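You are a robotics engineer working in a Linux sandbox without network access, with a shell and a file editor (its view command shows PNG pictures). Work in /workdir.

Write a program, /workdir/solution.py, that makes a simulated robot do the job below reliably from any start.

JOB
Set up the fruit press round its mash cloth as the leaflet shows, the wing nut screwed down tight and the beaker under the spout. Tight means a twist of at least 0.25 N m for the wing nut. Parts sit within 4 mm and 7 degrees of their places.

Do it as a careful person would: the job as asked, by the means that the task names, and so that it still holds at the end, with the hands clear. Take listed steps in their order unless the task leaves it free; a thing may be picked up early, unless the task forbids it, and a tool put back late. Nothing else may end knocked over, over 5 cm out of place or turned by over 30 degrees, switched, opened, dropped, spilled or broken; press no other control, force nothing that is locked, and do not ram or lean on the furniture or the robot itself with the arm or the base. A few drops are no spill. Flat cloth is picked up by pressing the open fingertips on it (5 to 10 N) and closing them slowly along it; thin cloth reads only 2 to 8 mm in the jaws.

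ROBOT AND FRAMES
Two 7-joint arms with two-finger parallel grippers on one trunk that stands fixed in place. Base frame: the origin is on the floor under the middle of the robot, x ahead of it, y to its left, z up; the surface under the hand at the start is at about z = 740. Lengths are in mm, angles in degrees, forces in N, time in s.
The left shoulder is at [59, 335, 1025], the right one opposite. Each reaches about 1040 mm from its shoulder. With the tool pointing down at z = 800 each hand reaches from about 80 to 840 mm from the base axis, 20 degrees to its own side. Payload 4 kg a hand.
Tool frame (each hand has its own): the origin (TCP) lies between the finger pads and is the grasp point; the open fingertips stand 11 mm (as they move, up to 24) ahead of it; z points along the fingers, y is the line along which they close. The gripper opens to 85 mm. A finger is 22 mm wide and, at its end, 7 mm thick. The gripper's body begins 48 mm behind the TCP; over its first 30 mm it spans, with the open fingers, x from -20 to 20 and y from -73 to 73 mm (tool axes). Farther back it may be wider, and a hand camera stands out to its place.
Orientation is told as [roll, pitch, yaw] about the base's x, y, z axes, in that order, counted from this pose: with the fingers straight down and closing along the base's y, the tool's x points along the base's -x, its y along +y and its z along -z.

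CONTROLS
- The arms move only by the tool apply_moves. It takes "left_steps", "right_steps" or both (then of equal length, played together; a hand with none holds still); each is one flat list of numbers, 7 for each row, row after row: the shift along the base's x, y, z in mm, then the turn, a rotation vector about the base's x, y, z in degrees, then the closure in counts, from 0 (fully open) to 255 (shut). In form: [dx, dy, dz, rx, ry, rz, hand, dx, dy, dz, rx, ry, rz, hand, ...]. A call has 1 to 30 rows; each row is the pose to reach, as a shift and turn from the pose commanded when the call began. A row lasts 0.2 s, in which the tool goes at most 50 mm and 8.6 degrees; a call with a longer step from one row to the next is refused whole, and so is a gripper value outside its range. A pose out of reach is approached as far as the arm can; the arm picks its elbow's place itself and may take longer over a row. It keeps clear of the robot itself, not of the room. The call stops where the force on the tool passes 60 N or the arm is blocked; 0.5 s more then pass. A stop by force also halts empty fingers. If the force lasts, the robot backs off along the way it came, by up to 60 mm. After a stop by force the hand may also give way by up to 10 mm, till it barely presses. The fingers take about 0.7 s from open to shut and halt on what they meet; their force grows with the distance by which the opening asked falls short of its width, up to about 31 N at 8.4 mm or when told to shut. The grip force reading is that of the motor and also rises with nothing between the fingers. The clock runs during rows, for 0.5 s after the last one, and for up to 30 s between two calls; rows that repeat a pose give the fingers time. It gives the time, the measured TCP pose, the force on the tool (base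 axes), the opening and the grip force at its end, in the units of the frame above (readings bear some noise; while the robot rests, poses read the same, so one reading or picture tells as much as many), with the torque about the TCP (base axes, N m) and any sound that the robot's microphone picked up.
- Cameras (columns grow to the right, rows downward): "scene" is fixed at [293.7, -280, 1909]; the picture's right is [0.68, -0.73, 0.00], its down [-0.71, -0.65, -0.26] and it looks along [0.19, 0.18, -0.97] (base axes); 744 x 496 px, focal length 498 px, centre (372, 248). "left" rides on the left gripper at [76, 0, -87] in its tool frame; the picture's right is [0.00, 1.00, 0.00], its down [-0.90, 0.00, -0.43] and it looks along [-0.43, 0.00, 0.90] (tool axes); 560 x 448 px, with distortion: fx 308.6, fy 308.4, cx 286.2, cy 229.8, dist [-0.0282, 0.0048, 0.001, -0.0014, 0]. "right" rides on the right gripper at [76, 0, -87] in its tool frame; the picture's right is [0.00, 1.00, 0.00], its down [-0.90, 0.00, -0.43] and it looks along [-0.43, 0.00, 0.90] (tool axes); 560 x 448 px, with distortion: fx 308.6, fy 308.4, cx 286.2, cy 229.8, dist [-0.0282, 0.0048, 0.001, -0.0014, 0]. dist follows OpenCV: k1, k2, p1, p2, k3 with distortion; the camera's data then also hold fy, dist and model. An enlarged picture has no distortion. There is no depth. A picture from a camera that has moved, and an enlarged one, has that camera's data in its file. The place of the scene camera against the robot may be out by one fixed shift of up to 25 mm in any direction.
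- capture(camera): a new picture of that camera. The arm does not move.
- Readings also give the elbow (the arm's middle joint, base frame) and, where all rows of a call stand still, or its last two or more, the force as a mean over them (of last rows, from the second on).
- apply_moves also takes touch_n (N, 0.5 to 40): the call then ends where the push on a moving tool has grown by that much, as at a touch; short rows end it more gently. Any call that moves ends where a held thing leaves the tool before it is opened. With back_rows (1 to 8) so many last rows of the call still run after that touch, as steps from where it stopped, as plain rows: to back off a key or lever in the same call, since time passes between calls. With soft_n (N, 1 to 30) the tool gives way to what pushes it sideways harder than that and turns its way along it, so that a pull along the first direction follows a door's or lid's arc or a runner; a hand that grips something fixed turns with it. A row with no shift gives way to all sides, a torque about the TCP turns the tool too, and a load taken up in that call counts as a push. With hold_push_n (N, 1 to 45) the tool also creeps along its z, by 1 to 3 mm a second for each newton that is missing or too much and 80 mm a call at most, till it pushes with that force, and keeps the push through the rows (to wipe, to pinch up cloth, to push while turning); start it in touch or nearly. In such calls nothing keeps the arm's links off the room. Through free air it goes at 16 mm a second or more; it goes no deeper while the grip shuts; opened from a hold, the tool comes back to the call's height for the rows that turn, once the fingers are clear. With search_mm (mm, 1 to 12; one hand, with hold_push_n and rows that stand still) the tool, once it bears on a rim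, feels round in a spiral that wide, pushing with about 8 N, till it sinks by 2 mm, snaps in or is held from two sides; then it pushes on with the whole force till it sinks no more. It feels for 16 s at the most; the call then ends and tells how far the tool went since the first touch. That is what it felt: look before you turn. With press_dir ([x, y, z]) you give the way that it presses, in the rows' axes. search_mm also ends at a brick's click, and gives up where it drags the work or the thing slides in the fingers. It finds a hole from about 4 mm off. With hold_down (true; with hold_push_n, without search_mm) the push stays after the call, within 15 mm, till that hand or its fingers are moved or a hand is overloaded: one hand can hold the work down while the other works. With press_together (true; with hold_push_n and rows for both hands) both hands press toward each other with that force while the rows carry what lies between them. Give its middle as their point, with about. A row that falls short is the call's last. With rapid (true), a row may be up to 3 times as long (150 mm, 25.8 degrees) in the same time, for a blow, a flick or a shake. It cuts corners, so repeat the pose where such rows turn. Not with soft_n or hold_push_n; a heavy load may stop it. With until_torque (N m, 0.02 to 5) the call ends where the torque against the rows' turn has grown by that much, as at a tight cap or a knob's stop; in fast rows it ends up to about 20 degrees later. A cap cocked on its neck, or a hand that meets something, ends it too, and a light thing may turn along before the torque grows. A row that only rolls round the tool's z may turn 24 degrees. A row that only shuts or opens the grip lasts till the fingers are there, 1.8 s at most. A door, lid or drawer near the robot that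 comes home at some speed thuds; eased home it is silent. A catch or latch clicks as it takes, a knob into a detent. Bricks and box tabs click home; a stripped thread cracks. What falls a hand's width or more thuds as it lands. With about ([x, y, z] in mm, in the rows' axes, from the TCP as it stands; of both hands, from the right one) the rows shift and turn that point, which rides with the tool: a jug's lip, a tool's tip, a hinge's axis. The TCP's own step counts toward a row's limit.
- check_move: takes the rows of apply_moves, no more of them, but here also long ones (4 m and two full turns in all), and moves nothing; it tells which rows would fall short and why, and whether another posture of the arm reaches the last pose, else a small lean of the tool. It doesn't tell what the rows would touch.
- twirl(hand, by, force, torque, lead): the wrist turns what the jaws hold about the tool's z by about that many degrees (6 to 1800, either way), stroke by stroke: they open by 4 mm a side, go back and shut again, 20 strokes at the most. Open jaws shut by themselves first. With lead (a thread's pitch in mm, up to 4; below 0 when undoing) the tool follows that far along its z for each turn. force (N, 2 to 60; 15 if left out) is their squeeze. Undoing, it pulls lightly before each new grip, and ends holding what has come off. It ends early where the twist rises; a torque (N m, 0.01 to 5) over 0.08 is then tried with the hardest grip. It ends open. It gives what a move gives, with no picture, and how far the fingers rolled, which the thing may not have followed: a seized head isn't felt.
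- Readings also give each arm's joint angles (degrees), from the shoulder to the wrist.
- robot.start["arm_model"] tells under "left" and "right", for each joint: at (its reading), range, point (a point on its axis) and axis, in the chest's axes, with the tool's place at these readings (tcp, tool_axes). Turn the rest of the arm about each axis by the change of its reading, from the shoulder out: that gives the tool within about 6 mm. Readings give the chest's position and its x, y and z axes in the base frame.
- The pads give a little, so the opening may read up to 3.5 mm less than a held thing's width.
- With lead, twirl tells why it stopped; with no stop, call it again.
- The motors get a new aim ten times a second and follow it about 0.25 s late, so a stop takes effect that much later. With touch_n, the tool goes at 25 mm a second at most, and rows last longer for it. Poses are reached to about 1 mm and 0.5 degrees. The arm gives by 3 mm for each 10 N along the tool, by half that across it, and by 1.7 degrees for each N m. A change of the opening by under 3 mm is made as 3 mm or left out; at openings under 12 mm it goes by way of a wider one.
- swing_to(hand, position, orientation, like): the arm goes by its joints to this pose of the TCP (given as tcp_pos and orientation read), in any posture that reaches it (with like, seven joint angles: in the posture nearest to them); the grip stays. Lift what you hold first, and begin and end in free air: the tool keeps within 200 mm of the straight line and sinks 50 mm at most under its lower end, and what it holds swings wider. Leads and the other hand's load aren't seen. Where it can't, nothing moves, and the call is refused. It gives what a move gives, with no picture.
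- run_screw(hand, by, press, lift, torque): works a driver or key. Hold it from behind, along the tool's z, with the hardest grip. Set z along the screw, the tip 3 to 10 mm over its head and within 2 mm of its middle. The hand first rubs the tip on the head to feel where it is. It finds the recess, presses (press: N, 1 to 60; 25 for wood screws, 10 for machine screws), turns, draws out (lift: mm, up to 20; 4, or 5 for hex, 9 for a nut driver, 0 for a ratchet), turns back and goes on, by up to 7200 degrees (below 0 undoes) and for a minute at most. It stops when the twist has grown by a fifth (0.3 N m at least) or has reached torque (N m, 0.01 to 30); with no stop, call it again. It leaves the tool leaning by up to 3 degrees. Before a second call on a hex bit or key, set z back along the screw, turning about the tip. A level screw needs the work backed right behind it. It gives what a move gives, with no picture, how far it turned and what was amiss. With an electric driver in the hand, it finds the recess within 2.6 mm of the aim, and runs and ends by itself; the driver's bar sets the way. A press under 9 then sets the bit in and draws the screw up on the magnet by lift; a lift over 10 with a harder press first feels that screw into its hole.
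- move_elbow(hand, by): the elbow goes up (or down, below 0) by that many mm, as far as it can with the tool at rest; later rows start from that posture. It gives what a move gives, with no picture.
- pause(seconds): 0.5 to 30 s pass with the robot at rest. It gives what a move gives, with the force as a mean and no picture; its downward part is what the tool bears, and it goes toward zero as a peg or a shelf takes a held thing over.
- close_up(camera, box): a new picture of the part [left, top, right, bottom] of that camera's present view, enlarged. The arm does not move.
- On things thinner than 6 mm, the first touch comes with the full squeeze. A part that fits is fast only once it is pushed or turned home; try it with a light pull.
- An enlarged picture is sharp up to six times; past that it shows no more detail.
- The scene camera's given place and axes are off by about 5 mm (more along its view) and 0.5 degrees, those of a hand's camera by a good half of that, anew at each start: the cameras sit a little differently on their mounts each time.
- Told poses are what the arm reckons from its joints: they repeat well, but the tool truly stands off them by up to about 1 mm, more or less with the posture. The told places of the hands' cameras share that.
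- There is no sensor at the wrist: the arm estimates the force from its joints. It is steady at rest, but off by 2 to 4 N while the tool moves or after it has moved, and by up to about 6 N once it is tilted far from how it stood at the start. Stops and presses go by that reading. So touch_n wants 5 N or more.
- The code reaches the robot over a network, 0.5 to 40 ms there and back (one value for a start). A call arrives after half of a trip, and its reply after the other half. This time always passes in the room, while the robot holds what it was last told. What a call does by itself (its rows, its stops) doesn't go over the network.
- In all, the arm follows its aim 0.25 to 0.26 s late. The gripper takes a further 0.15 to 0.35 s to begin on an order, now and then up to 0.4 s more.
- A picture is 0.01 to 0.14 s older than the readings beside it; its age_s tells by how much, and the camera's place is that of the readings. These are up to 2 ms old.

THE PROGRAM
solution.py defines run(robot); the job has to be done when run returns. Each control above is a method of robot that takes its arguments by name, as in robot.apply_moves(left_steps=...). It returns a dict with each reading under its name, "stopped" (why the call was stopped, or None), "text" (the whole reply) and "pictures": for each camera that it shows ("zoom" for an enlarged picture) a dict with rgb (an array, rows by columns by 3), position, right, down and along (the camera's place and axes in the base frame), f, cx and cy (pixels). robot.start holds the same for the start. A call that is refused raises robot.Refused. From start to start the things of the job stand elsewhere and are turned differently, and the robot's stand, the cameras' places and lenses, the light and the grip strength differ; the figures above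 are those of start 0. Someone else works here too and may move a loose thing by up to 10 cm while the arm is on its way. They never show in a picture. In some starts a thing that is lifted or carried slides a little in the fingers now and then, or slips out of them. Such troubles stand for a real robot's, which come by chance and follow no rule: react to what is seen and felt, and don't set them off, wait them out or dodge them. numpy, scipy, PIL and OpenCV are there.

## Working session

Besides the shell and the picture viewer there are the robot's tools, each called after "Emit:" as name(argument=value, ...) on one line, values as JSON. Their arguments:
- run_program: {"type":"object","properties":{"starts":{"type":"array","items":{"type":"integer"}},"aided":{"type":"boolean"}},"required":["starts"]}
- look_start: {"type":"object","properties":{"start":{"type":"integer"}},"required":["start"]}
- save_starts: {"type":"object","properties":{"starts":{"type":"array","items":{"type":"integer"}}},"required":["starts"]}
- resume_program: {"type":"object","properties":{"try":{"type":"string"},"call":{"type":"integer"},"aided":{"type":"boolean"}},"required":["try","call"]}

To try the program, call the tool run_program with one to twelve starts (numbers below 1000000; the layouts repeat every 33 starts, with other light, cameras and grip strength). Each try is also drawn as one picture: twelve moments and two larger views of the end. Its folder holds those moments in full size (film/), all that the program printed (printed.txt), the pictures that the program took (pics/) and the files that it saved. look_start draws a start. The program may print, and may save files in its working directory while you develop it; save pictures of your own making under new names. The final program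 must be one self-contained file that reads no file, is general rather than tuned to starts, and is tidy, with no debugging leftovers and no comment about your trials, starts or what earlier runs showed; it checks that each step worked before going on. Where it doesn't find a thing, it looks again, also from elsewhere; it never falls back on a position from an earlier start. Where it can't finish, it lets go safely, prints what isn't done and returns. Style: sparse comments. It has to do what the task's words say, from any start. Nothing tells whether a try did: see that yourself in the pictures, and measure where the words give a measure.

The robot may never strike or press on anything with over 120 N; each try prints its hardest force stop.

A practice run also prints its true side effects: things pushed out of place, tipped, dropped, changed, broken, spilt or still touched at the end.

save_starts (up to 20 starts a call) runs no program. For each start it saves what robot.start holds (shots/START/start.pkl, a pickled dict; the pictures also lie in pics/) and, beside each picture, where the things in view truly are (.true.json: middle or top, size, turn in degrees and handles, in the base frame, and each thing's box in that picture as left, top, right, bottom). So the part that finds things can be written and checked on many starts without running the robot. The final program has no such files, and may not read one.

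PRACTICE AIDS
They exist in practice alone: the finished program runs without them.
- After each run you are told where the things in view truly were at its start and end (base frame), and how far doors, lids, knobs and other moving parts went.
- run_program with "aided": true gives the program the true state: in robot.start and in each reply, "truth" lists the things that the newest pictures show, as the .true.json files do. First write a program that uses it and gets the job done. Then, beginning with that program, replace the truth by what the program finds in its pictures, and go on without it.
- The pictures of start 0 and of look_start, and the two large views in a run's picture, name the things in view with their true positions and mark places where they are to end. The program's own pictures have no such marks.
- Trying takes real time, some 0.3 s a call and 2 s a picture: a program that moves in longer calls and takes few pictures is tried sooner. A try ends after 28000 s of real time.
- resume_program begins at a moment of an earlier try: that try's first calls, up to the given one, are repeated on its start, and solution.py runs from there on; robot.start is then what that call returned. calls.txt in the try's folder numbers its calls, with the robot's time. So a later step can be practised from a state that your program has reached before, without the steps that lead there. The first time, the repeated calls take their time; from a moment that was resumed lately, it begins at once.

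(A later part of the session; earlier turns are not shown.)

Emit:
run_program(starts=[20,21,22,23,24])

```text
start 20: the program ran to its end; ended at 820 s after 427 calls; force stops 0; side effects: none; picture: runs/038_start20/film.png
truly, at the start (base frame, mm): press base middle [553.0, 30.0, 863.0], turned -90.0 degrees; basket half middle [693.0, 241.0, 786.0], turned -90.0 degrees; locking staple middle [643.0, -195.0, 767.0], turned -89.0 degrees; basket half middle [637.0, 379.0, 786.0], turned -149.0 degrees; locking staple middle [644.0, -259.0, 767.0], turned -89.0 degrees; half board middle [493.0, 261.0, 753.0], turned 94.0 degrees; half board middle [437.0, 371.0, 753.0], turned -16.0 degrees; notched block middle [541.0, -224.0, 750.0], turned 172.0 degrees; notched block middle [389.0, -317.0, 750.0], turned 43.0 degrees; notched block middle [726.0, -154.0, 750.0], turned -52.0 degrees; notched block middle [421.0, -139.0, 750.0], turned -167.0 degrees; pressure plate middle [525.0, -461.0, 750.0], turned 31.0 degrees; juice beaker middle [568.0, -150.0, 766.0], turned -139.0 degrees; wing nut middle [419.0, -203.0, 755.0], turned 161.0 degrees; staple block middle [643.0, -227.0, 755.0], turned -89.0 degrees
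truly, at the end (base frame, mm): press base middle [552.0, 30.0, 863.0], turned -90.0 degrees; basket half middle [581.0, -3.0, 864.0], turned -89.0 degrees; locking staple middle [657.0, 31.0, 899.0], turned -89.0 degrees; basket half middle [580.0, 63.0, 864.0], turned 91.0 degrees; locking staple middle [505.0, 30.0, 899.0], turned -89.0 degrees; half board middle [581.0, 59.0, 901.0], turned 90.0 degrees; half board middle [581.0, 2.0, 901.0], turned -90.0 degrees; notched block middle [581.0, 6.0, 932.0], turned -180.0 degrees; notched block middle [581.0, 54.0, 932.0], turned -180.0 degrees; notched block middle [604.0, 31.0, 918.0], turned 91.0 degrees; notched block middle [556.0, 30.0, 918.0], turned -89.0 degrees; pressure plate middle [581.0, 30.0, 952.0], turned -41.0 degrees; juice beaker middle [454.0, 29.0, 780.0], turned -14.0 degrees; wing nut middle [580.0, 30.0, 977.0], turned 126.0 degrees
Setback: the half board is not where it was
The fruit press is set up.

start 21: the program ran to its end; ended at 756 s after 410 calls; force stops 0; side effects: none; picture: runs/038_start21/film.png
truly, at the start (base frame, mm): press base middle [589.0, 62.0, 863.0], turned -89.0 degrees; basket half middle [752.0, 252.0, 786.0], turned -97.0 degrees; locking staple middle [562.0, -144.0, 767.0], turned -86.0 degrees; basket half middle [798.0, 394.0, 786.0], turned -142.0 degrees; locking staple middle [566.0, -208.0, 767.0], turned -86.0 degrees; half board middle [446.0, 297.0, 753.0], turned -147.0 degrees; half board middle [633.0, 552.0, 753.0], turned 10.0 degrees; notched block middle [382.0, 153.0, 750.0], turned 42.0 degrees; notched block middle [607.0, -271.0, 750.0], turned 15.0 degrees; notched block middle [467.0, -158.0, 750.0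], turned 4.0 degrees; notched block middle [637.0, -162.0, 750.0], turned 64.0 degrees; pressure plate middle [454.0, -360.0, 750.0], turned 115.0 degrees; juice beaker middle [486.0, -246.0, 766.0], turned 164.0 degrees; wing nut middle [566.0, -383.0, 755.0], turned 121.0 degrees; staple block middle [564.0, -176.0, 755.0], turned -86.0 degrees
truly, at the end (base frame, mm): press base middle [589.0, 62.0, 863.0], turned -89.0 degrees; basket half middle [617.0, 29.0, 864.0], turned -89.0 degrees; locking staple middle [693.0, 65.0, 899.0], turned -87.0 degrees; basket half middle [615.0, 95.0, 864.0], turned 92.0 degrees; locking staple middle [541.0, 61.0, 899.0], turned -87.0 degrees; half board middle [617.0, 91.0, 901.0], turned 91.0 degrees; half board middle [618.0, 34.0, 901.0], turned -89.0 degrees; notched block middle [641.0, 63.0, 918.0], turned 92.0 degrees; notched block middle [618.0, 39.0, 932.0], turned 1.0 degrees; notched block middle [593.0, 62.0, 918.0], turned -89.0 degrees; notched block middle [617.0, 87.0, 932.0], turned 2.0 degrees; pressure plate middle [617.0, 62.0, 952.0], turned 48.0 degrees; juice beaker middle [491.0, 59.0, 780.0], turned -153.0 degrees; wing nut middle [616.0, 63.0, 977.0], turned -4.0 degrees
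The fruit press is set up.

start 22: the program ran to its end; ended at 935 s after 474 calls; force stops 0; side effects: none; picture: runs/038_start22/film.png
truly, at the start (base frame, mm): press base middle [529.0, -64.0, 863.0], turned -90.0 degrees; basket half middle [607.0, 139.0, 786.0], turned -63.0 degrees; locking staple middle [560.0, -309.0, 767.0], turned -105.0 degrees; basket half middle [603.0, 261.0, 786.0], turned -86.0 degrees; locking staple middle [544.0, -371.0, 767.0], turned -105.0 degrees; half board middle [569.0, 390.0, 753.0], turned 72.0 degrees; half board middle [413.0, 190.0, 753.0], turned -24.0 degrees; notched block middle [618.0, -231.0, 750.0], turned 11.0 degrees; notched block middle [453.0, -460.0, 750.0], turned -57.0 degrees; notched block middle [664.0, -346.0, 750.0], turned -34.0 degrees; notched block middle [766.0, -111.0, 750.0], turned -126.0 degrees; pressure plate middle [682.0, -528.0, 750.0], turned 92.0 degrees; juice beaker middle [429.0, -340.0, 766.0], turned 78.0 degrees; wing nut middle [558.0, -494.0, 755.0], turned 87.0 degrees; staple block middle [552.0, -340.0, 755.0], turned -105.0 degrees
truly, at the end (base frame, mm): press base middle [529.0, -64.0, 863.0], turned -90.0 degrees; basket half middle [556.0, -97.0, 864.0], turned -91.0 degrees; locking staple middle [482.0, -63.0, 899.0], turned -91.0 degrees; basket half middle [557.0, -31.0, 864.0], turned 89.0 degrees; locking staple middle [633.0, -65.0, 899.0], turned -91.0 degrees; half board middle [558.0, -36.0, 901.0], turned 89.0 degrees; half board middle [557.0, -92.0, 901.0], turned -91.0 degrees; notched block middle [581.0, -64.0, 918.0], turned 89.0 degrees; notched block middle [557.0, -88.0, 932.0], turned 180.0 degrees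; notched block middle [557.0, -40.0, 932.0], turned 0.0 degrees; notched block middle [533.0, -63.0, 918.0], turned 90.0 degrees; pressure plate middle [557.0, -65.0, 952.0], turned -22.0 degrees; juice beaker middle [431.0, -62.0, 780.0], turned 115.0 degrees; wing nut middle [557.0, -64.0, 977.0], turned 95.0 degrees; staple block middle [552.0, -340.0, 755.0], turned -105.0 degrees
Setback: the arm was stopped: stopped in row 16 (right hand): the held thing left the tool; the commanded pose is now the measured one
The fruit press is set up.

start 23: the program ran to its end; ended at 770 s after 411 calls; force stops 0; side effects: none; picture: runs/038_start23/film.png
truly, at the start (base frame, mm): press base middle [642.0, 66.0, 863.0], turned 94.0 degrees; basket half middle [582.0, 255.0, 786.0], turned -90.0 degrees; locking staple middle [625.0, -166.0, 767.0], turned -101.0 degrees; basket half middle [677.0, 384.0, 786.0], turned -115.0 degrees; locking staple middle [613.0, -229.0, 767.0], turned -101.0 degrees; half board middle [388.0, 183.0, 753.0], turned 157.0 degrees; half board middle [472.0, 461.0, 753.0], turned -57.0 degrees; notched block middle [427.0, -445.0, 750.0], turned -141.0 degrees; notched block middle [582.0, -332.0, 750.0], turned -40.0 degrees; notched block middle [748.0, -147.0, 750.0], turned 65.0 degrees; notched block middle [419.0, -239.0, 750.0], turned -169.0 degrees; pressure plate middle [501.0, -157.0, 750.0], turned 45.0 degrees; juice beaker middle [461.0, -322.0, 766.0], turned -122.0 degrees; wing nut middle [713.0, -288.0, 755.0], turned 63.0 degrees; staple block middle [619.0, -197.0, 755.0], turned -101.0 degrees
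truly, at the end (base frame, mm): press base middle [642.0, 66.0, 863.0], turned 94.0 degrees; basket half middle [613.0, 98.0, 864.0], turned 93.0 degrees; locking staple middle [690.0, 68.0, 899.0], turned -86.0 degrees; basket half middle [617.0, 32.0, 864.0], turned -86.0 degrees; locking staple middle [539.0, 60.0, 899.0], turned -87.0 degrees; half board middle [613.0, 92.0, 901.0], turned 93.0 degrees; half board middle [617.0, 37.0, 901.0], turned -86.0 degrees; notched block middle [614.0, 89.0, 932.0], turned 4.0 degrees; notched block middle [617.0, 42.0, 932.0], turned 3.0 degrees; notched block middle [592.0, 64.0, 918.0], turned 94.0 degrees; notched block middle [640.0, 67.0, 918.0], turned 94.0 degrees; pressure plate middle [615.0, 65.0, 952.0], turned -10.0 degrees; juice beaker middle [738.0, 73.0, 780.0], turned -105.0 degrees; wing nut middle [615.0, 65.0, 977.0], turned -8.0 degrees
The fruit press is set up.

start 24: the program ran to its end; ended at 882 s after 432 calls; force stops 0; side effects: none; picture: runs/038_start24/film.png
truly, at the start (base frame, mm): press base middle [553.0, 30.0, 863.0], turned -90.0 degrees; basket half middle [652.0, 236.0, 786.0], turned -101.0 degrees; locking staple middle [626.0, -195.0, 767.0], turned -55.0 degrees; basket half middle [652.0, 361.0, 786.0], turned 115.0 degrees; locking staple middle [663.0, -247.0, 767.0], turned -55.0 degrees; half board middle [436.0, 272.0, 753.0], turned -121.0 degrees; half board middle [473.0, 377.0, 753.0], turned -83.0 degrees; notched block middle [402.0, -153.0, 750.0], turned 60.0 degrees; notched block middle [483.0, -159.0, 750.0], turned -107.0 degrees; notched block middle [741.0, 30.0, 750.0], turned 62.0 degrees; notched block middle [638.0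, -326.0, 750.0], turned 17.0 degrees; pressure plate middle [438.0, -361.0, 750.0], turned 19.0 degrees; juice beaker middle [539.0, -387.0, 766.0], turned 17.0 degrees; wing nut middle [432.0, -257.0, 755.0], turned 173.0 degrees; staple block middle [644.0, -221.0, 755.0], turned -55.0 degrees
truly, at the end (base frame, mm): press base middle [552.0, 30.0, 863.0], turned -90.0 degrees; basket half middle [580.0, -3.0, 864.0], turned -90.0 degrees; locking staple middle [504.0, 30.0, 899.0], turned -90.0 degrees; basket half middle [580.0, 63.0, 864.0], turned 90.0 degrees; locking staple middle [656.0, 31.0, 899.0], turned -90.0 degrees; half board middle [580.0, 58.0, 901.0], turned 90.0 degrees; half board middle [581.0, 2.0, 901.0], turned -90.0 degrees; notched block middle [556.0, 30.0, 918.0], turned 89.0 degrees; notched block middle [604.0, 30.0, 918.0], turned -91.0 degrees; notched block middle [580.0, 54.0, 932.0], turned 0.0 degrees; notched block middle [580.0, 6.0, 932.0], turned 0.0 degrees; pressure plate middle [580.0, 30.0, 952.0], turned -74.0 degrees; juice beaker middle [454.0, 31.0, 780.0], turned -129.0 degrees; wing nut middle [580.0, 30.0, 977.0], turned 88.0 degrees
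The fruit press is set up.
```

View /workdir/runs/038_start22/film.png

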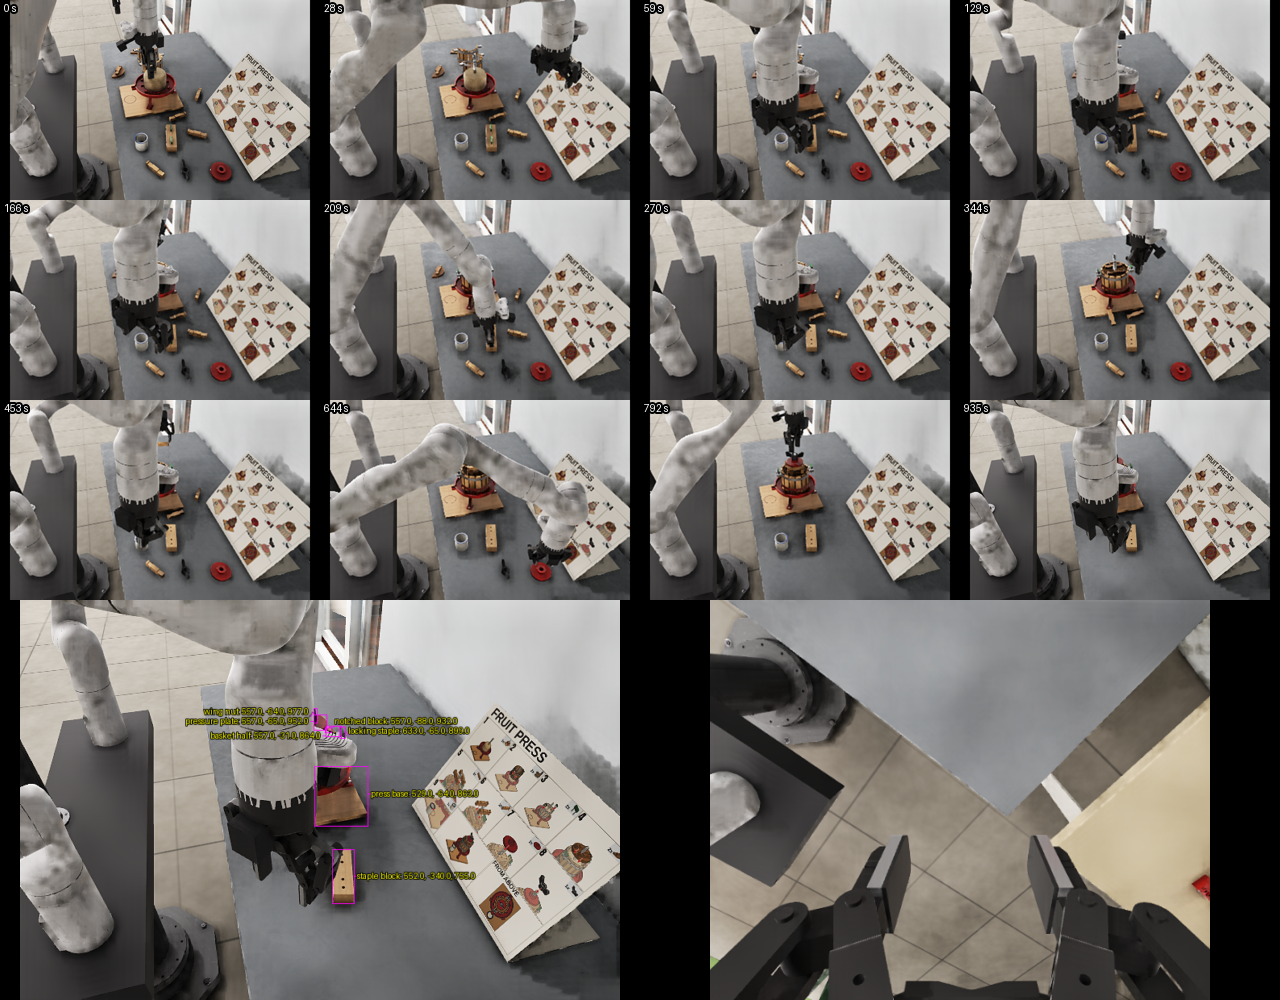

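```bash
cd /workdir; ls runs/038_start22 | head -20; ls runs/038_start22/film; tail -n 60 runs/038_start22/calls.txt | cut -c1-220
```

```text
calls.txt
film
film.png
pics
printed.txt
solution.py
00_0s.png
01_28s.png
02_59s.png
03_129s.png
04_166s.png
05_209s.png
06_270s.png
07_344s.png
08_453s.png
09_644s.png
10_792s.png
11_935s.png
415 832.6 s apply_moves
416 836.5 s apply_moves
417 838.8 s apply_moves
418 840.0 s apply_moves
419 841.4 s apply_moves
420 842.7 s apply_moves
421 844.0 s apply_moves
422 845.3 s apply_moves
423 846.6 s apply_moves
424 847.9 s apply_moves
425 849.2 s apply_moves
426 850.5 s apply_moves
427 852.8 s apply_moves
428 856.6 s apply_moves
429 859.0 s apply_moves
430 860.2 s apply_moves
431 861.6 s apply_moves
432 862.9 s apply_moves
433 864.2 s apply_moves
434 865.5 s apply_moves
435 866.8 s apply_moves
436 868.1 s apply_moves
437 869.4 s apply_moves
438 870.7 s apply_moves
439 873.0 s apply_moves
440 873.0 s capture
441 877.8 s apply_moves
442 880.1 s apply_moves
443 881.4 s apply_moves
444 882.7 s apply_moves
445 884.0 s apply_moves
446 885.5 s apply_moves
447 886.2 s apply_moves
448 886.9 s apply_moves
449 889.8 s apply_moves
450 889.8 s capture
451 898.5 s apply_moves
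452 899.6 s apply_moves
453 899.6 s capture
454 900.8 s apply_moves
455 902.9 s apply_moves
456 904.9 s apply_moves
457 904.9 s capture
458 906.6 s apply_moves
459 907.7 s apply_moves
460 907.7 s capture
461 914.0 s apply_moves
462 914.0 s capture
463 916.6 s apply_moves
464 916.6 s capture
465 918.8 s apply_moves
466 920.3 s apply_moves
467 920.3 s capture
468 922.2 s apply_moves
469 923.3 s apply_moves
470 925.6 s apply_moves
471 925.6 s capture
472 927.3 s pause
473 933.0 s apply_moves
474 935.4 s move_elbow
```

```bash
cd /workdir; cat > dev/ends.py <<'EOF'
import sys,glob,cv2,numpy as np
rows=[]
for r in sys.argv[1:]:
    fs=sorted(glob.glob(f'/workdir/{r}/pics/*.png'),key=lambda f:int(f.split('/')[-1].split('_')[0]))
    fs=[f for f in fs if 'zoom' not in f and 'scene' not in f]
    pick=[fs[-9],fs[-5],fs[-1]]
    ims=[cv2.resize(cv2.imread(f),(420,336)) for f in pick]
    for im,f in zip(ims,pick): cv2.putText(im,r[5:]+' '+f.split('/')[-1],(4,16),0,0.5,(0,255,255),1)
    rows.append(np.hstack(ims))
cv2.imwrite('/tmp/ends.png',np.vstack(rows))
EOF
ls runs/038_start22/pics | tail -5; python dev/ends.py runs/038_start2*; cat > dev/measure.py <<'EOF'
import re,sys,numpy as np
for line in sys.stdin:
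    if 'at the end' not in line: continue
    it=[(n.strip(),np.array([float(x),float(y),float(z)]),float(a)) for n,x,y,z,a in re.findall(r'(?:: |; )([a-z ]+) middle \[([-\d.]+), ([-\d.]+), ([-\d.]+)\], turned ([-\d.]+)',line)]
    b=[i for i in it if i[0]=='press base'][0]; a=np.radians(b[2]); R=np.array([[np.cos(a),np.sin(a)],[-np.sin(a),np.cos(a)]])
    ideal={'basket half':([(33,0,864),(-33,0,864)],180),'locking staple':([(0,76,899),(0,-76,899)],180),'half board':([(28,0,901),(-28,0,901)],180),
      'notched block':([(0,24,918),(0,-24,918),(24,0,932),(-24,0,932)],90),'pressure plate':([(0,0,952)],0),'wing nut':([(0,0,977)],0),'juice beaker':([(0,-126,780)],0)}
    worst=(0,''),(0,''); n=0
    for name,p,yaw in it:
        if name in ideal:
            q=np.r_[R@(p-b[1])[:2]-[0,27.5],p[2]]; d=min(np.linalg.norm(q-np.array(t)) for t in ideal[name][0]); per=ideal[name][1]
            ang=abs((yaw-b[2]+per/2)%per-per/2) if per else 0; worst=max(worst[0],(round(d,1),name)),max(worst[1],(ang,name)); n+=1
    print(n,'parts; worst',worst)
EOF
python dev/measure.py <<'EOF'
truly, at the end (base frame, mm): press base middle [552.0, 30.0, 863.0], turned -90.0 degrees; basket half middle [581.0, -3.0, 864.0], turned -89.0 degrees; locking staple middle [657.0, 31.0, 899.0], turned -89.0 degrees; basket half middle [580.0, 63.0, 864.0], turned 91.0 degrees; locking staple middle [505.0, 30.0, 899.0], turned -89.0 degrees; half board middle [581.0, 59.0, 901.0], turned 90.0 degrees; half board middle [581.0, 2.0, 901.0], turned -90.0 degrees; notched block middle [581.0, 6.0, 932.0], turned -180.0 degrees; notched block middle [581.0, 54.0, 932.0], turned -180.0 degrees; notched block middle [604.0, 31.0, 918.0], turned 91.0 degrees; notched block middle [556.0, 30.0, 918.0],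 turned -89.0 degrees; pressure plate middle [581.0, 30.0, 952.0], turned -41.0 degrees; juice beaker middle [454.0, 29.0, 780.0], turned -14.0 degrees; wing nut middle [580.0, 30.0, 977.0], turned 126.0 degrees
truly, at the end (base frame, mm): press base middle [589.0, 62.0, 863.0], turned -89.0 degrees; basket half middle [617.0, 29.0, 864.0], turned -89.0 degrees; locking staple middle [693.0, 65.0, 899.0], turned -87.0 degrees; basket half middle [615.0, 95.0, 864.0], turned 92.0 degrees; locking staple middle [541.0, 61.0, 899.0], turned -87.0 degrees; half board middle [617.0, 91.0, 901.0], turned 91.0 degrees; half board middle [618.0, 34.0, 901.0], turned -89.0 degrees; notched block middle [641.0, 63.0, 918.0], turned 92.0 degrees; notched block middle [618.0, 39.0, 932.0], turned 1.0 degrees; notched block middle [593.0, 62.0, 918.0], turned -89.0 degrees; notched block middle [617.0, 87.0, 932.0], turned 2.0 degrees; pressure plate middle [617.0, 62.0, 952.0], turned 48.0 degrees; juice beaker middle [491.0, 59.0, 780.0], turned -153.0 degrees; wing nut middle [616.0, 63.0, 977.0], turned -4.0 degrees
truly, at the end (base frame, mm): press base middle [529.0, -64.0, 863.0], turned -90.0 degrees; basket half middle [556.0, -97.0, 864.0], turned -91.0 degrees; locking staple middle [482.0, -63.0, 899.0], turned -91.0 degrees; basket half middle [557.0, -31.0, 864.0], turned 89.0 degrees; locking staple middle [633.0, -65.0, 899.0], turned -91.0 degrees; half board middle [558.0, -36.0, 901.0], turned 89.0 degrees; half board middle [557.0, -92.0, 901.0], turned -91.0 degrees; notched block middle [581.0, -64.0, 918.0], turned 89.0 degrees; notched block middle [557.0, -88.0, 932.0], turned 180.0 degrees; notched block middle [557.0, -40.0, 932.0], turned 0.0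 degrees; notched block middle [533.0, -63.0, 918.0], turned 90.0 degrees; pressure plate middle [557.0, -65.0, 952.0], turned -22.0 degrees; juice beaker middle [431.0, -62.0, 780.0], turned 115.0 degrees; wing nut middle [557.0, -64.0, 977.0], turned 95.0 degrees; staple block middle [552.0, -340.0, 755.0], turned -105.0 degrees
truly, at the end (base frame, mm): press base middle [642.0, 66.0, 863.0], turned 94.0 degrees; basket half middle [613.0, 98.0, 864.0], turned 93.0 degrees; locking staple middle [690.0, 68.0, 899.0], turned -86.0 degrees; basket half middle [617.0, 32.0, 864.0], turned -86.0 degrees; locking staple middle [539.0, 60.0, 899.0], turned -87.0 degrees; half board middle [613.0, 92.0, 901.0], turned 93.0 degrees; half board middle [617.0, 37.0, 901.0], turned -86.0 degrees; notched block middle [614.0, 89.0, 932.0], turned 4.0 degrees; notched block middle [617.0, 42.0, 932.0], turned 3.0 degrees; notched block middle [592.0, 64.0, 918.0], turned 94.0 degrees; notched block middle [640.0, 67.0, 918.0], turned 94.0 degrees; pressure plate middle [615.0, 65.0, 952.0], turned -10.0 degrees; juice beaker middle [738.0, 73.0, 780.0], turned -105.0 degrees; wing nut middle [615.0, 65.0, 977.0], turned -8.0 degrees
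truly, at the end (base frame, mm): press base middle [552.0, 30.0, 863.0], turned -90.0 degrees; basket half middle [580.0, -3.0, 864.0], turned -90.0 degrees; locking staple middle [504.0, 30.0, 899.0], turned -90.0 degrees; basket half middle [580.0, 63.0, 864.0], turned 90.0 degrees; locking staple middle [656.0, 31.0, 899.0], turned -90.0 degrees; half board middle [580.0, 58.0, 901.0], turned 90.0 degrees; half board middle [581.0, 2.0, 901.0], turned -90.0 degrees; notched block middle [556.0, 30.0, 918.0], turned 89.0 degrees; notched block middle [604.0, 30.0, 918.0], turned -91.0 degrees; notched block middle [580.0, 54.0, 932.0], turned 0.0 degrees; notched block middle [580.0, 6.0, 932.0], turned 0.0 degrees; pressure plate middle [580.0, 30.0, 952.0], turned -74.0 degrees; juice beaker middle [454.0, 31.0, 780.0], turned -129.0 degrees; wing nut middle [580.0, 30.0, 977.0], turned 88.0 degrees
EOF
```

```text
510_right.png
513_right.json
513_right.png
517_right.json
517_right.png
13 parts; worst ((np.float64(1.8), 'locking staple'), (1.0, 'notched block'))
13 parts; worst ((np.float64(1.4), 'juice beaker'), (2.0, 'locking staple'))
13 parts; worst ((np.float64(2.1), 'juice beaker'), (1.0, 'notched block'))
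13 parts; worst ((np.float64(2.3), 'juice beaker'), (1.0, 'notched block'))
13 parts; worst ((np.float64(1.5), 'half board'), (1.0, 'notched block'))
```

View /tmp/ends.png

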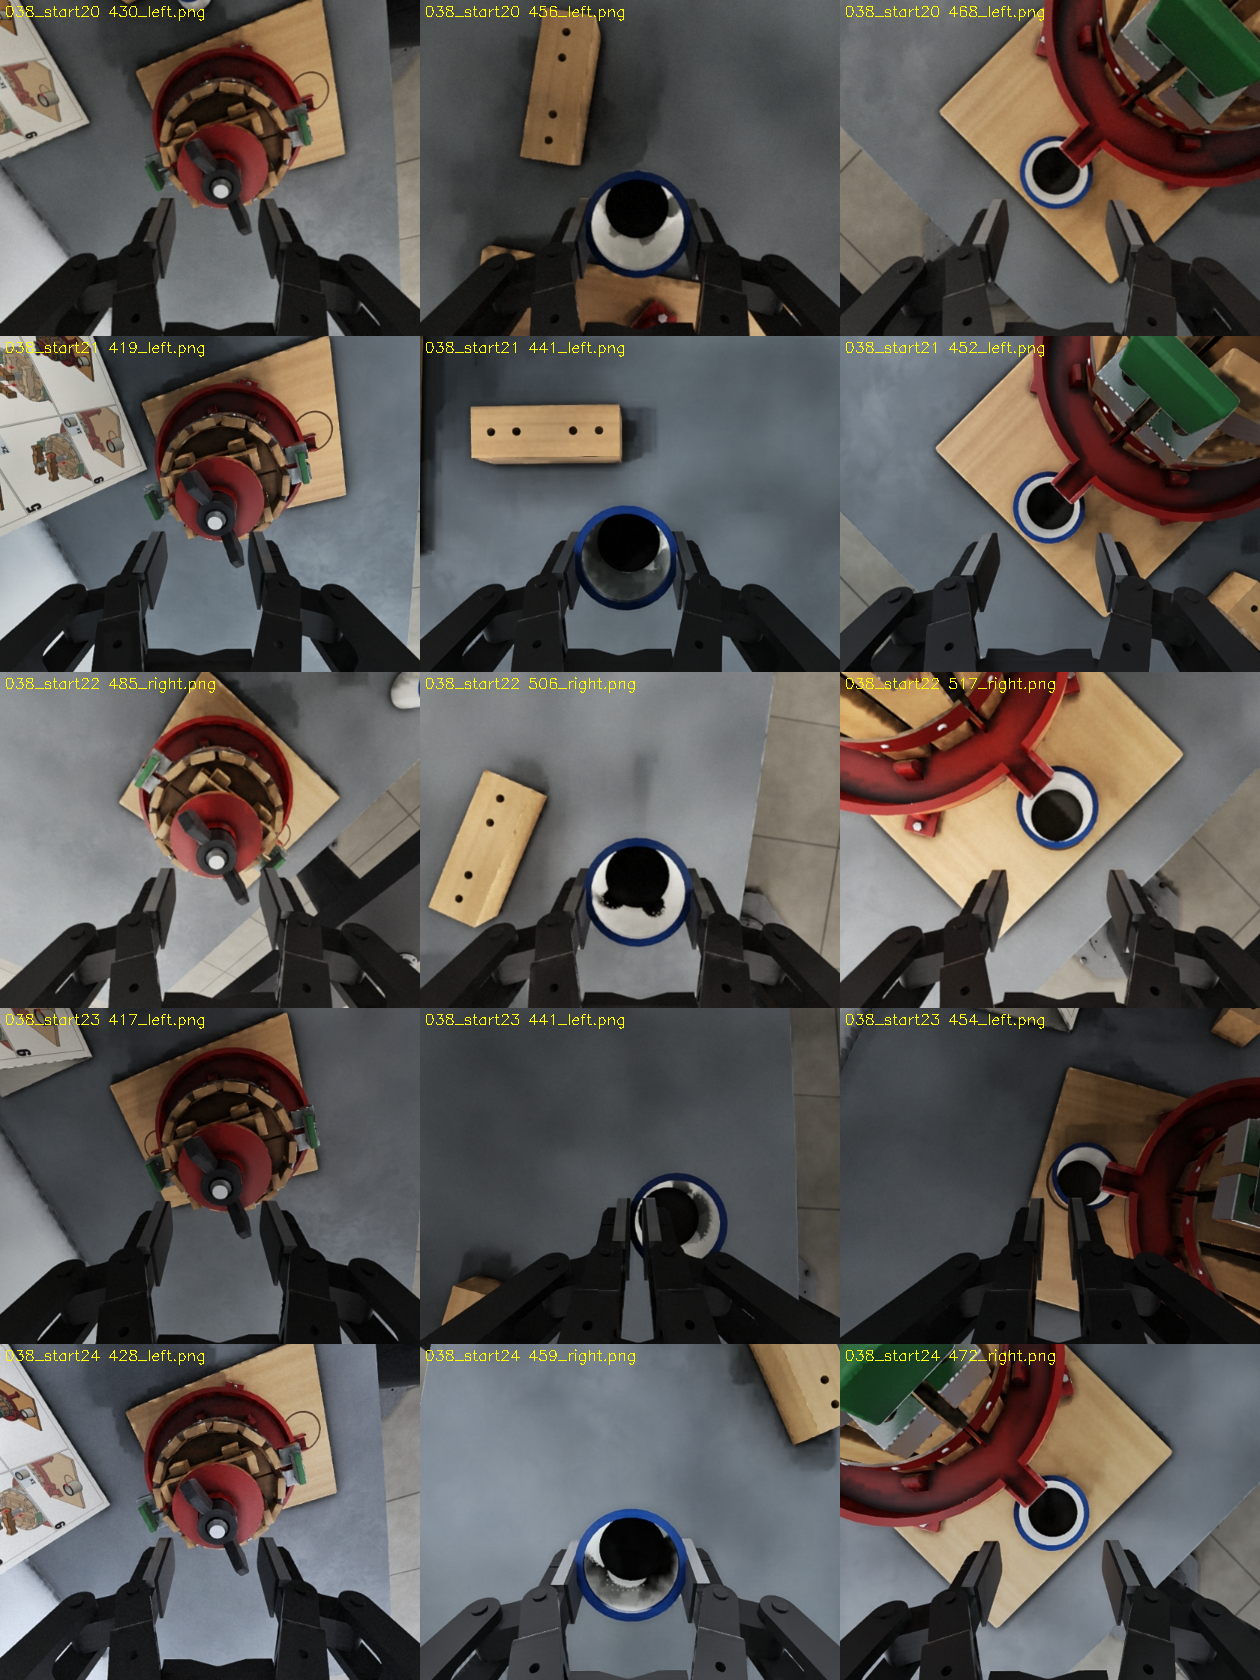

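Emit:
run_program(starts=[25,26,27,28,29,30,31,32])

```text
start 25: the program ran to its end; ended at 855 s after 449 calls; force stops 0; side effects: none; picture: runs/039_start25/film.png
truly, at the start (base frame, mm): press base middle [612.0, -17.0, 863.0], turned -89.0 degrees; basket half middle [801.0, 217.0, 786.0], turned 143.0 degrees; locking staple middle [724.0, -181.0, 767.0], turned -91.0 degrees; basket half middle [598.0, 293.0, 786.0], turned -94.0 degrees; locking staple middle [722.0, -245.0, 767.0], turned -91.0 degrees; half board middle [490.0, 185.0, 753.0], turned 124.0 degrees; half board middle [568.0, 420.0, 753.0], turned -80.0 degrees; notched block middle [639.0, -281.0, 750.0], turned -51.0 degrees; notched block middle [620.0, -506.0, 750.0], turned -132.0 degrees; notched block middle [554.0, -174.0, 750.0], turned -165.0 degrees; notched block middle [440.0, -161.0, 750.0], turned -8.0 degrees; pressure plate middle [752.0, -425.0, 750.0], turned -101.0 degrees; juice beaker middle [538.0, -336.0, 766.0], turned -91.0 degrees; wing nut middle [470.0, -287.0, 755.0], turned 77.0 degrees
truly, at the end (base frame, mm): press base middle [612.0, -17.0, 863.0], turned -89.0 degrees; basket half middle [640.0, 17.0, 864.0], turned 91.0 degrees; locking staple middle [716.0, -15.0, 899.0], turned -90.0 degrees; basket half middle [640.0, -50.0, 864.0], turned -89.0 degrees; locking staple middle [564.0, -17.0, 899.0], turned -89.0 degrees; half board middle [640.0, 12.0, 901.0], turned 91.0 degrees; half board middle [640.0, -45.0, 901.0], turned -89.0 degrees; notched block middle [641.0, -41.0, 932.0], turned 1.0 degrees; notched block middle [639.0, 8.0, 932.0], turned 1.0 degrees; notched block middle [664.0, -16.0,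 918.0], turned 91.0 degrees; notched block middle [616.0, -17.0, 918.0], turned -89.0 degrees; pressure plate middle [640.0, -17.0, 952.0], turned -48.0 degrees; juice beaker middle [514.0, -18.0, 780.0], turned 151.0 degrees; wing nut middle [639.0, -16.0, 977.0], turned 140.0 degrees
Setback: the basket half did not come up
The fruit press is set up.

start 26: the program ran to its end; ended at 651 s after 423 calls; force stops 0; side effects: none; picture: runs/039_start26/film.png
truly, at the start (base frame, mm): press base middle [575.0, -11.0, 863.0], turned 88.0 degrees; basket half middle [821.0, 151.0, 786.0], turned -87.0 degrees; locking staple middle [603.0, -247.0, 767.0], turned -89.0 degrees; basket half middle [648.0, 286.0, 786.0], turned -95.0 degrees; locking staple middle [604.0, -311.0, 767.0], turned -89.0 degrees; half board middle [430.0, 187.0, 753.0], turned 53.0 degrees; half board middle [482.0, 447.0, 753.0], turned 13.0 degrees; notched block middle [641.0, -433.0, 750.0], turned -6.0 degrees; notched block middle [530.0, -254.0, 750.0], turned -72.0 degrees; notched block middle [431.0, -207.0, 750.0], turned -48.0 degrees; notched block middle [664.0, -332.0, 750.0], turned -72.0 degrees; pressure plate middle [451.0, -306.0, 750.0], turned -174.0 degrees; juice beaker middle [528.0, -471.0, 766.0], turned -7.0 degrees; wing nut middle [414.0, -486.0, 755.0], turned -72.0 degrees; staple block middle [604.0, -279.0, 755.0], turned -89.0 degrees
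truly, at the end (base frame, mm): press base middle [575.0, -11.0, 863.0], turned 88.0 degrees; basket half middle [547.0, -43.0, 864.0], turned -92.0 degrees; locking staple middle [624.0, -12.0, 899.0], turned -93.0 degrees; basket half middle [549.0, 22.0, 864.0], turned 88.0 degrees; locking staple middle [472.0, -7.0, 899.0], turned -93.0 degrees; half board middle [547.0, -38.0, 901.0], turned -92.0 degrees; half board middle [549.0, 18.0, 901.0], turned 88.0 degrees; notched block middle [548.0, -34.0, 932.0], turned -2.0 degrees; notched block middle [572.0, -11.0, 918.0], turned -92.0 degrees; notched block middle [524.0, -9.0, 918.0], turned 88.0 degrees; notched block middle [445.0, 300.0, 750.0], turned 90.0 degrees; pressure plate middle [451.0, -306.0, 750.0], turned -174.0 degrees; juice beaker middle [528.0, -471.0, 766.0], turned -7.0 degrees; wing nut middle [414.0, -486.0, 755.0], turned -72.0 degrees
Setback: the arm was stopped: stopped in row 11 (right hand): the held thing left the tool; the commanded pose is now the measured one
Setback: the hand was caught on its way out
Setback: the press is not where it was
Setback: the press is not where it was
Setback: the press is not where it was
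Setback: the press is not where it was
Setback: the arm was stopped: out of reach
Not done: upper block, pressure plate, wing nut, beaker, tightening the wing nut

start 27: the program ran to its end; ended at 799 s after 480 calls; force stops 0; side effects: none; picture: runs/039_start27/film.png
truly, at the start (base frame, mm): press base middle [645.0, -57.0, 863.0], turned 83.0 degrees; basket half middle [740.0, 197.0, 786.0], turned 134.0 degrees; locking staple middle [685.0, -243.0, 767.0], turned -90.0 degrees; basket half middle [601.0, 271.0, 786.0], turned 2.0 degrees; locking staple middle [684.0, -307.0, 767.0], turned -90.0 degrees; half board middle [489.0, 169.0, 753.0], turned -108.0 degrees; half board middle [483.0, 396.0, 753.0], turned 83.0 degrees; notched block middle [479.0, -544.0, 750.0], turned -135.0 degrees; notched block middle [703.0, -399.0, 750.0], turned -92.0 degrees; notched block middle [469.0, -241.0, 750.0], turned -13.0 degrees; notched block middle [602.0, -231.0, 750.0], turned -149.0 degrees; pressure plate middle [466.0, -347.0, 750.0], turned -31.0 degrees; juice beaker middle [583.0, -509.0, 766.0], turned 152.0 degrees; wing nut middle [605.0, -340.0, 755.0], turned 154.0 degrees; staple block middle [684.0, -275.0, 755.0], turned -90.0 degrees
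truly, at the end (base frame, mm): press base middle [570.0, -7.0, 863.0], turned 82.0 degrees; basket half middle [548.0, 29.0, 864.0], turned 82.0 degrees; locking staple middle [618.0, -14.0, 899.0], turned -98.0 degrees; basket half middle [538.0, -35.0, 864.0], turned -98.0 degrees; locking staple middle [468.0, 8.0, 899.0], turned -98.0 degrees; half board middle [539.0, -31.0, 901.0], turned -98.0 degrees; half board middle [547.0, 25.0, 901.0], turned 82.0 degrees; notched block middle [566.0, -6.0, 918.0], turned 82.0 degrees; notched block middle [519.0, 1.0, 918.0], turned 82.0 degrees; notched block middle [475.0, 300.0, 750.0], turned -90.0 degrees; notched block middle [539.0, -27.0, 932.0], turned -8.0 degrees; pressure plate middle [466.0, -347.0, 750.0], turned -31.0 degrees; juice beaker middle [583.0, -509.0, 766.0], turned 152.0 degrees; wing nut middle [605.0, -340.0, 755.0], turned 154.0 degrees
Setback: the arm was stopped: stopped in row 4 (left hand): the held thing left the tool; the commanded pose is now the measured one
Setback: the notched block did not come up
Setback: the notched block did not come up
Setback: the hand was caught on its way out
Setback: the press is not where it was
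Setback: the press is not where it was
Setback: the press is not where it was
Setback: the press is not where it was
Setback: the arm was stopped: out of reach
Not done: upper block, pressure plate, wing nut, beaker, tightening the wing nut

start 28: the program ran to its end; ended at 996 s after 508 calls; force stops 0; side effects: none; picture: runs/039_start28/film.png
truly, at the start (base frame, mm): press base middle [603.0, 80.0, 863.0], turned -90.0 degrees; basket half middle [775.0, 352.0, 786.0], turned 40.0 degrees; locking staple middle [710.0, -131.0, 767.0], turned -74.0 degrees; basket half middle [603.0, 446.0, 786.0], turned 20.0 degrees; locking staple middle [728.0, -193.0, 767.0], turned -74.0 degrees; half board middle [488.0, 340.0, 753.0], turned -14.0 degrees; half board middle [478.0, 519.0, 753.0], turned -1.0 degrees; notched block middle [421.0, 74.0, 750.0], turned -116.0 degrees; notched block middle [472.0, -129.0, 750.0], turned -36.0 degrees; notched block middle [567.0, -137.0, 750.0], turned 1.0 degrees; notched block middle [633.0, -277.0, 750.0], turned 53.0 degrees; pressure plate middle [491.0, -301.0, 750.0], turned -125.0 degrees; juice beaker middle [553.0, -196.0, 766.0], turned 82.0 degrees; wing nut middle [787.0, -40.0, 755.0], turned -107.0 degrees
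truly, at the end (base frame, mm): press base middle [602.0, 80.0, 863.0], turned -90.0 degrees; basket half middle [631.0, 112.0, 864.0], turned 90.0 degrees; locking staple middle [556.0, 80.0, 899.0], turned -91.0 degrees; basket half middle [630.0, 48.0, 864.0], turned -90.0 degrees; locking staple middle [707.0, 79.0, 899.0], turned -91.0 degrees; half board middle [631.0, 108.0, 901.0], turned 90.0 degrees; half board middle [631.0, 52.0, 901.0], turned -90.0 degrees; notched block middle [655.0, 80.0, 918.0], turned 90.0 degrees; notched block middle [607.0, 80.0, 918.0], turned -90.0 degrees; notched block middle [631.0, 104.0, 932.0], turned 0.0 degrees; notched block middle [631.0, 56.0, 932.0], turned 0.0 degrees; pressure plate middle [631.0, 79.0, 952.0], turned -42.0 degrees; juice beaker middle [504.0, 79.0, 780.0], turned 131.0 degrees; wing nut middle [630.0, 80.0, 977.0], turned -144.0 degrees
Setback: the arm was stopped: stopped in row 4 (left hand): the held thing left the tool; the commanded pose is now the measured one
Setback: the half board did not come up
The fruit press is set up.

start 29: the program ran to its end; ended at 828 s after 417 calls; force stops 0; side effects: none; picture: runs/039_start29/film.png
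truly, at the start (base frame, mm): press base middle [570.0, 22.0, 863.0], turned -88.0 degrees; basket half middle [564.0, 196.0, 786.0], turned -87.0 degrees; locking staple middle [646.0, -201.0, 767.0], turned -96.0 degrees; basket half middle [775.0, 248.0, 786.0], turned -112.0 degrees; locking staple middle [639.0, -265.0, 767.0], turned -96.0 degrees; half board middle [382.0, 251.0, 753.0], turned 167.0 degrees; half board middle [428.0, 413.0, 753.0], turned 58.0 degrees; notched block middle [380.0, -20.0, 750.0], turned 98.0 degrees; notched block middle [379.0, -121.0, 750.0], turned -82.0 degrees; notched block middle [731.0, -186.0, 750.0], turned -63.0 degrees; notched block middle [511.0, -310.0, 750.0], turned -60.0 degrees; pressure plate middle [418.0, -228.0, 750.0], turned -15.0 degrees; juice beaker middle [552.0, -171.0, 766.0], turned -131.0 degrees; wing nut middle [596.0, -364.0, 755.0], turned 129.0 degrees; staple block middle [643.0, -233.0, 755.0], turned -96.0 degrees; leaflet middle [891.0, -139.0, 873.0], turned -91.0 degrees
truly, at the end (base frame, mm): press base middle [570.0, 22.0, 863.0], turned -88.0 degrees; basket half middle [596.0, 56.0, 864.0], turned 93.0 degrees; locking staple middle [674.0, 27.0, 899.0], turned -88.0 degrees; basket half middle [599.0, -10.0, 864.0], turned -88.0 degrees; locking staple middle [522.0, 21.0, 899.0], turned -88.0 degrees; half board middle [597.0, 51.0, 901.0], turned 92.0 degrees; half board middle [598.0, -5.0, 901.0], turned -88.0 degrees; notched block middle [596.0, 47.0, 932.0], turned -177.0 degrees; notched block middle [574.0, 22.0, 918.0], turned 92.0 degrees; notched block middle [599.0, 0.0, 932.0], turned 2.0 degrees; notched block middle [622.0, 24.0, 918.0], turned -88.0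 degrees; pressure plate middle [598.0, 23.0, 952.0], turned 127.0 degrees; juice beaker middle [471.0, 19.0, 780.0], turned 127.0 degrees; wing nut middle [597.0, 23.0, 977.0], turned 168.0 degrees
Setback: the half board is not where it was
The fruit press is set up.

start 30: the program ran to its end; ended at 1053 s after 529 calls; force stops 0; side effects: none; picture: runs/039_start30/film.png
truly, at the start (base frame, mm): press base middle [553.0, -70.0, 863.0], turned -90.0 degrees; basket half middle [821.0, 23.0, 786.0], turned -125.0 degrees; locking staple middle [670.0, -231.0, 767.0], turned -95.0 degrees; basket half middle [697.0, 268.0, 786.0], turned 84.0 degrees; locking staple middle [665.0, -295.0, 767.0], turned -95.0 degrees; half board middle [537.0, 210.0, 753.0], turned -96.0 degrees; half board middle [426.0, 328.0, 753.0], turned -172.0 degrees; notched block middle [375.0, -66.0, 750.0], turned 64.0 degrees; notched block middle [463.0, -322.0, 750.0], turned 165.0 degrees; notched block middle [588.0, -270.0, 750.0], turned 102.0 degrees; notched block middle [412.0, -456.0, 750.0], turned 77.0 degrees; pressure plate middle [496.0, -554.0, 750.0], turned 174.0 degrees; juice beaker middle [738.0, -162.0, 766.0], turned 176.0 degrees; wing nut middle [639.0, -468.0, 755.0], turned 171.0 degrees; staple block middle [667.0, -263.0, 755.0], turned -95.0 degrees
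truly, at the end (base frame, mm): press base middle [553.0, -70.0, 863.0], turned -90.0 degrees; basket half middle [580.0, -103.0, 864.0], turned -90.0 degrees; locking staple middle [505.0, -69.0, 899.0], turned -89.0 degrees; basket half middle [580.0, -36.0, 864.0], turned 89.0 degrees; locking staple middle [656.0, -71.0, 899.0], turned -90.0 degrees; half board middle [580.0, -98.0, 901.0], turned -91.0 degrees; half board middle [581.0, -41.0, 901.0], turned 90.0 degrees; notched block middle [581.0, -46.0, 932.0], turned 0.0 degrees; notched block middle [580.0, -94.0, 932.0], turned 179.0 degrees; notched block middle [556.0, -69.0, 918.0], turned -90.0 degrees; notched block middle [605.0, -70.0, 918.0], turned 90.0 degrees; pressure plate middle [580.0, -70.0, 952.0], turned -37.0 degrees; juice beaker middle [454.0, -68.0, 780.0], turned 166.0 degrees; wing nut middle [580.0, -70.0, 977.0], turned 164.0 degrees
Setback: the basket half did not come up
Setback: the half board is not where it was
Setback: the arm was stopped: stopped in row 9 (right hand): the held thing left the tool; the commanded pose is now the measured one
The fruit press is set up.

start 31: the program ran to its end; ended at 813 s after 420 calls; force stops 0; side effects: none; picture: runs/039_start31/film.png
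truly, at the start (base frame, mm): press base middle [556.0, 20.0, 863.0], turned -93.0 degrees; basket half middle [667.0, 220.0, 786.0], turned -106.0 degrees; locking staple middle [655.0, -154.0, 767.0], turned -87.0 degrees; basket half middle [721.0, 375.0, 786.0], turned -65.0 degrees; locking staple middle [659.0, -218.0, 767.0], turned -87.0 degrees; half board middle [467.0, 213.0, 753.0], turned 59.0 degrees; half board middle [408.0, 341.0, 753.0], turned 77.0 degrees; notched block middle [389.0, -160.0, 750.0], turned -103.0 degrees; notched block middle [725.0, -291.0, 750.0], turned -30.0 degrees; notched block middle [479.0, -169.0, 750.0], turned -114.0 degrees; notched block middle [536.0, -240.0, 750.0], turned -76.0 degrees; pressure plate middle [416.0, -285.0, 750.0], turned -48.0 degrees; juice beaker middle [465.0, -431.0, 766.0], turned -19.0 degrees; wing nut middle [685.0, -379.0, 755.0], turned 160.0 degrees; staple block middle [657.0, -186.0, 755.0], turned -87.0 degrees
truly, at the end (base frame, mm): press base middle [556.0, 20.0, 863.0], turned -93.0 degrees; basket half middle [586.0, 51.0, 864.0], turned 87.0 degrees; locking staple middle [660.0, 15.0, 899.0], turned -93.0 degrees; basket half middle [582.0, -15.0, 864.0], turned -93.0 degrees; locking staple middle [508.0, 22.0, 899.0], turned -93.0 degrees; half board middle [585.0, 47.0, 901.0], turned 87.0 degrees; half board middle [582.0, -10.0, 901.0], turned -93.0 degrees; notched block middle [560.0, 20.0, 918.0], turned 87.0 degrees; notched block middle [583.0, -6.0, 932.0], turned -3.0 degrees; notched block middle [585.0, 43.0, 932.0], turned -3.0 degrees; notched block middle [608.0, 17.0, 918.0], turned -93.0 degrees; pressure plate middle [584.0, 18.0, 952.0],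 turned -152.0 degrees; juice beaker middle [459.0, 24.0, 780.0], turned -126.0 degrees; wing nut middle [584.0, 18.0, 977.0], turned 144.0 degrees
Setback: the basket half is not where it was
The fruit press is set up.

start 32: the program ran to its end; ended at 733 s after 399 calls; force stops 0; side effects: none; picture: runs/039_start32/film.png
truly, at the start (base frame, mm): press base middle [574.0, -50.0, 863.0], turned -90.0 degrees; basket half middle [536.0, 149.0, 786.0], turned 119.0 degrees; locking staple middle [599.0, -287.0, 767.0], turned -82.0 degrees; basket half middle [577.0, 273.0, 786.0], turned -91.0 degrees; locking staple middle [607.0, -351.0, 767.0], turned -82.0 degrees; half board middle [373.0, -47.0, 753.0], turned 0.0 degrees; half board middle [561.0, 361.0, 753.0], turned 84.0 degrees; notched block middle [385.0, -179.0, 750.0], turned 116.0 degrees; notched block middle [471.0, -287.0, 750.0], turned 138.0 degrees; notched block middle [707.0, -276.0, 750.0], turned 168.0 degrees; notched block middle [519.0, -363.0, 750.0], turned 19.0 degrees; pressure plate middle [509.0, -513.0, 750.0], turned -173.0 degrees; juice beaker middle [623.0, -466.0, 766.0], turned 143.0 degrees; wing nut middle [726.0, -456.0, 755.0], turned -79.0 degrees; staple block middle [603.0, -319.0, 755.0], turned -82.0 degrees
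truly, at the end (base frame, mm): press base middle [574.0, -50.0, 863.0], turned -90.0 degrees; basket half middle [602.0, -17.0, 864.0], turned 89.0 degrees; locking staple middle [528.0, -48.0, 899.0], turned -88.0 degrees; basket half middle [603.0, -83.0, 864.0], turned -91.0 degrees; locking staple middle [679.0, -51.0, 899.0], turned -88.0 degrees; half board middle [603.0, -78.0, 901.0], turned -90.0 degrees; half board middle [602.0, -22.0, 901.0], turned 90.0 degrees; notched block middle [579.0, -50.0, 918.0], turned 90.0 degrees; notched block middle [603.0, -73.0, 932.0], turned 0.0 degrees; notched block middle [627.0, -50.0, 918.0], turned -90.0 degrees; notched block middle [602.0, -26.0, 932.0], turned 0.0 degrees; pressure plate middle [601.0, -50.0, 952.0], turned 70.0 degrees; juice beaker middle [476.0, -50.0, 780.0], turned -151.0 degrees; wing nut middle [602.0, -50.0, 977.0], turned -73.0 degrees
The fruit press is set up.
```

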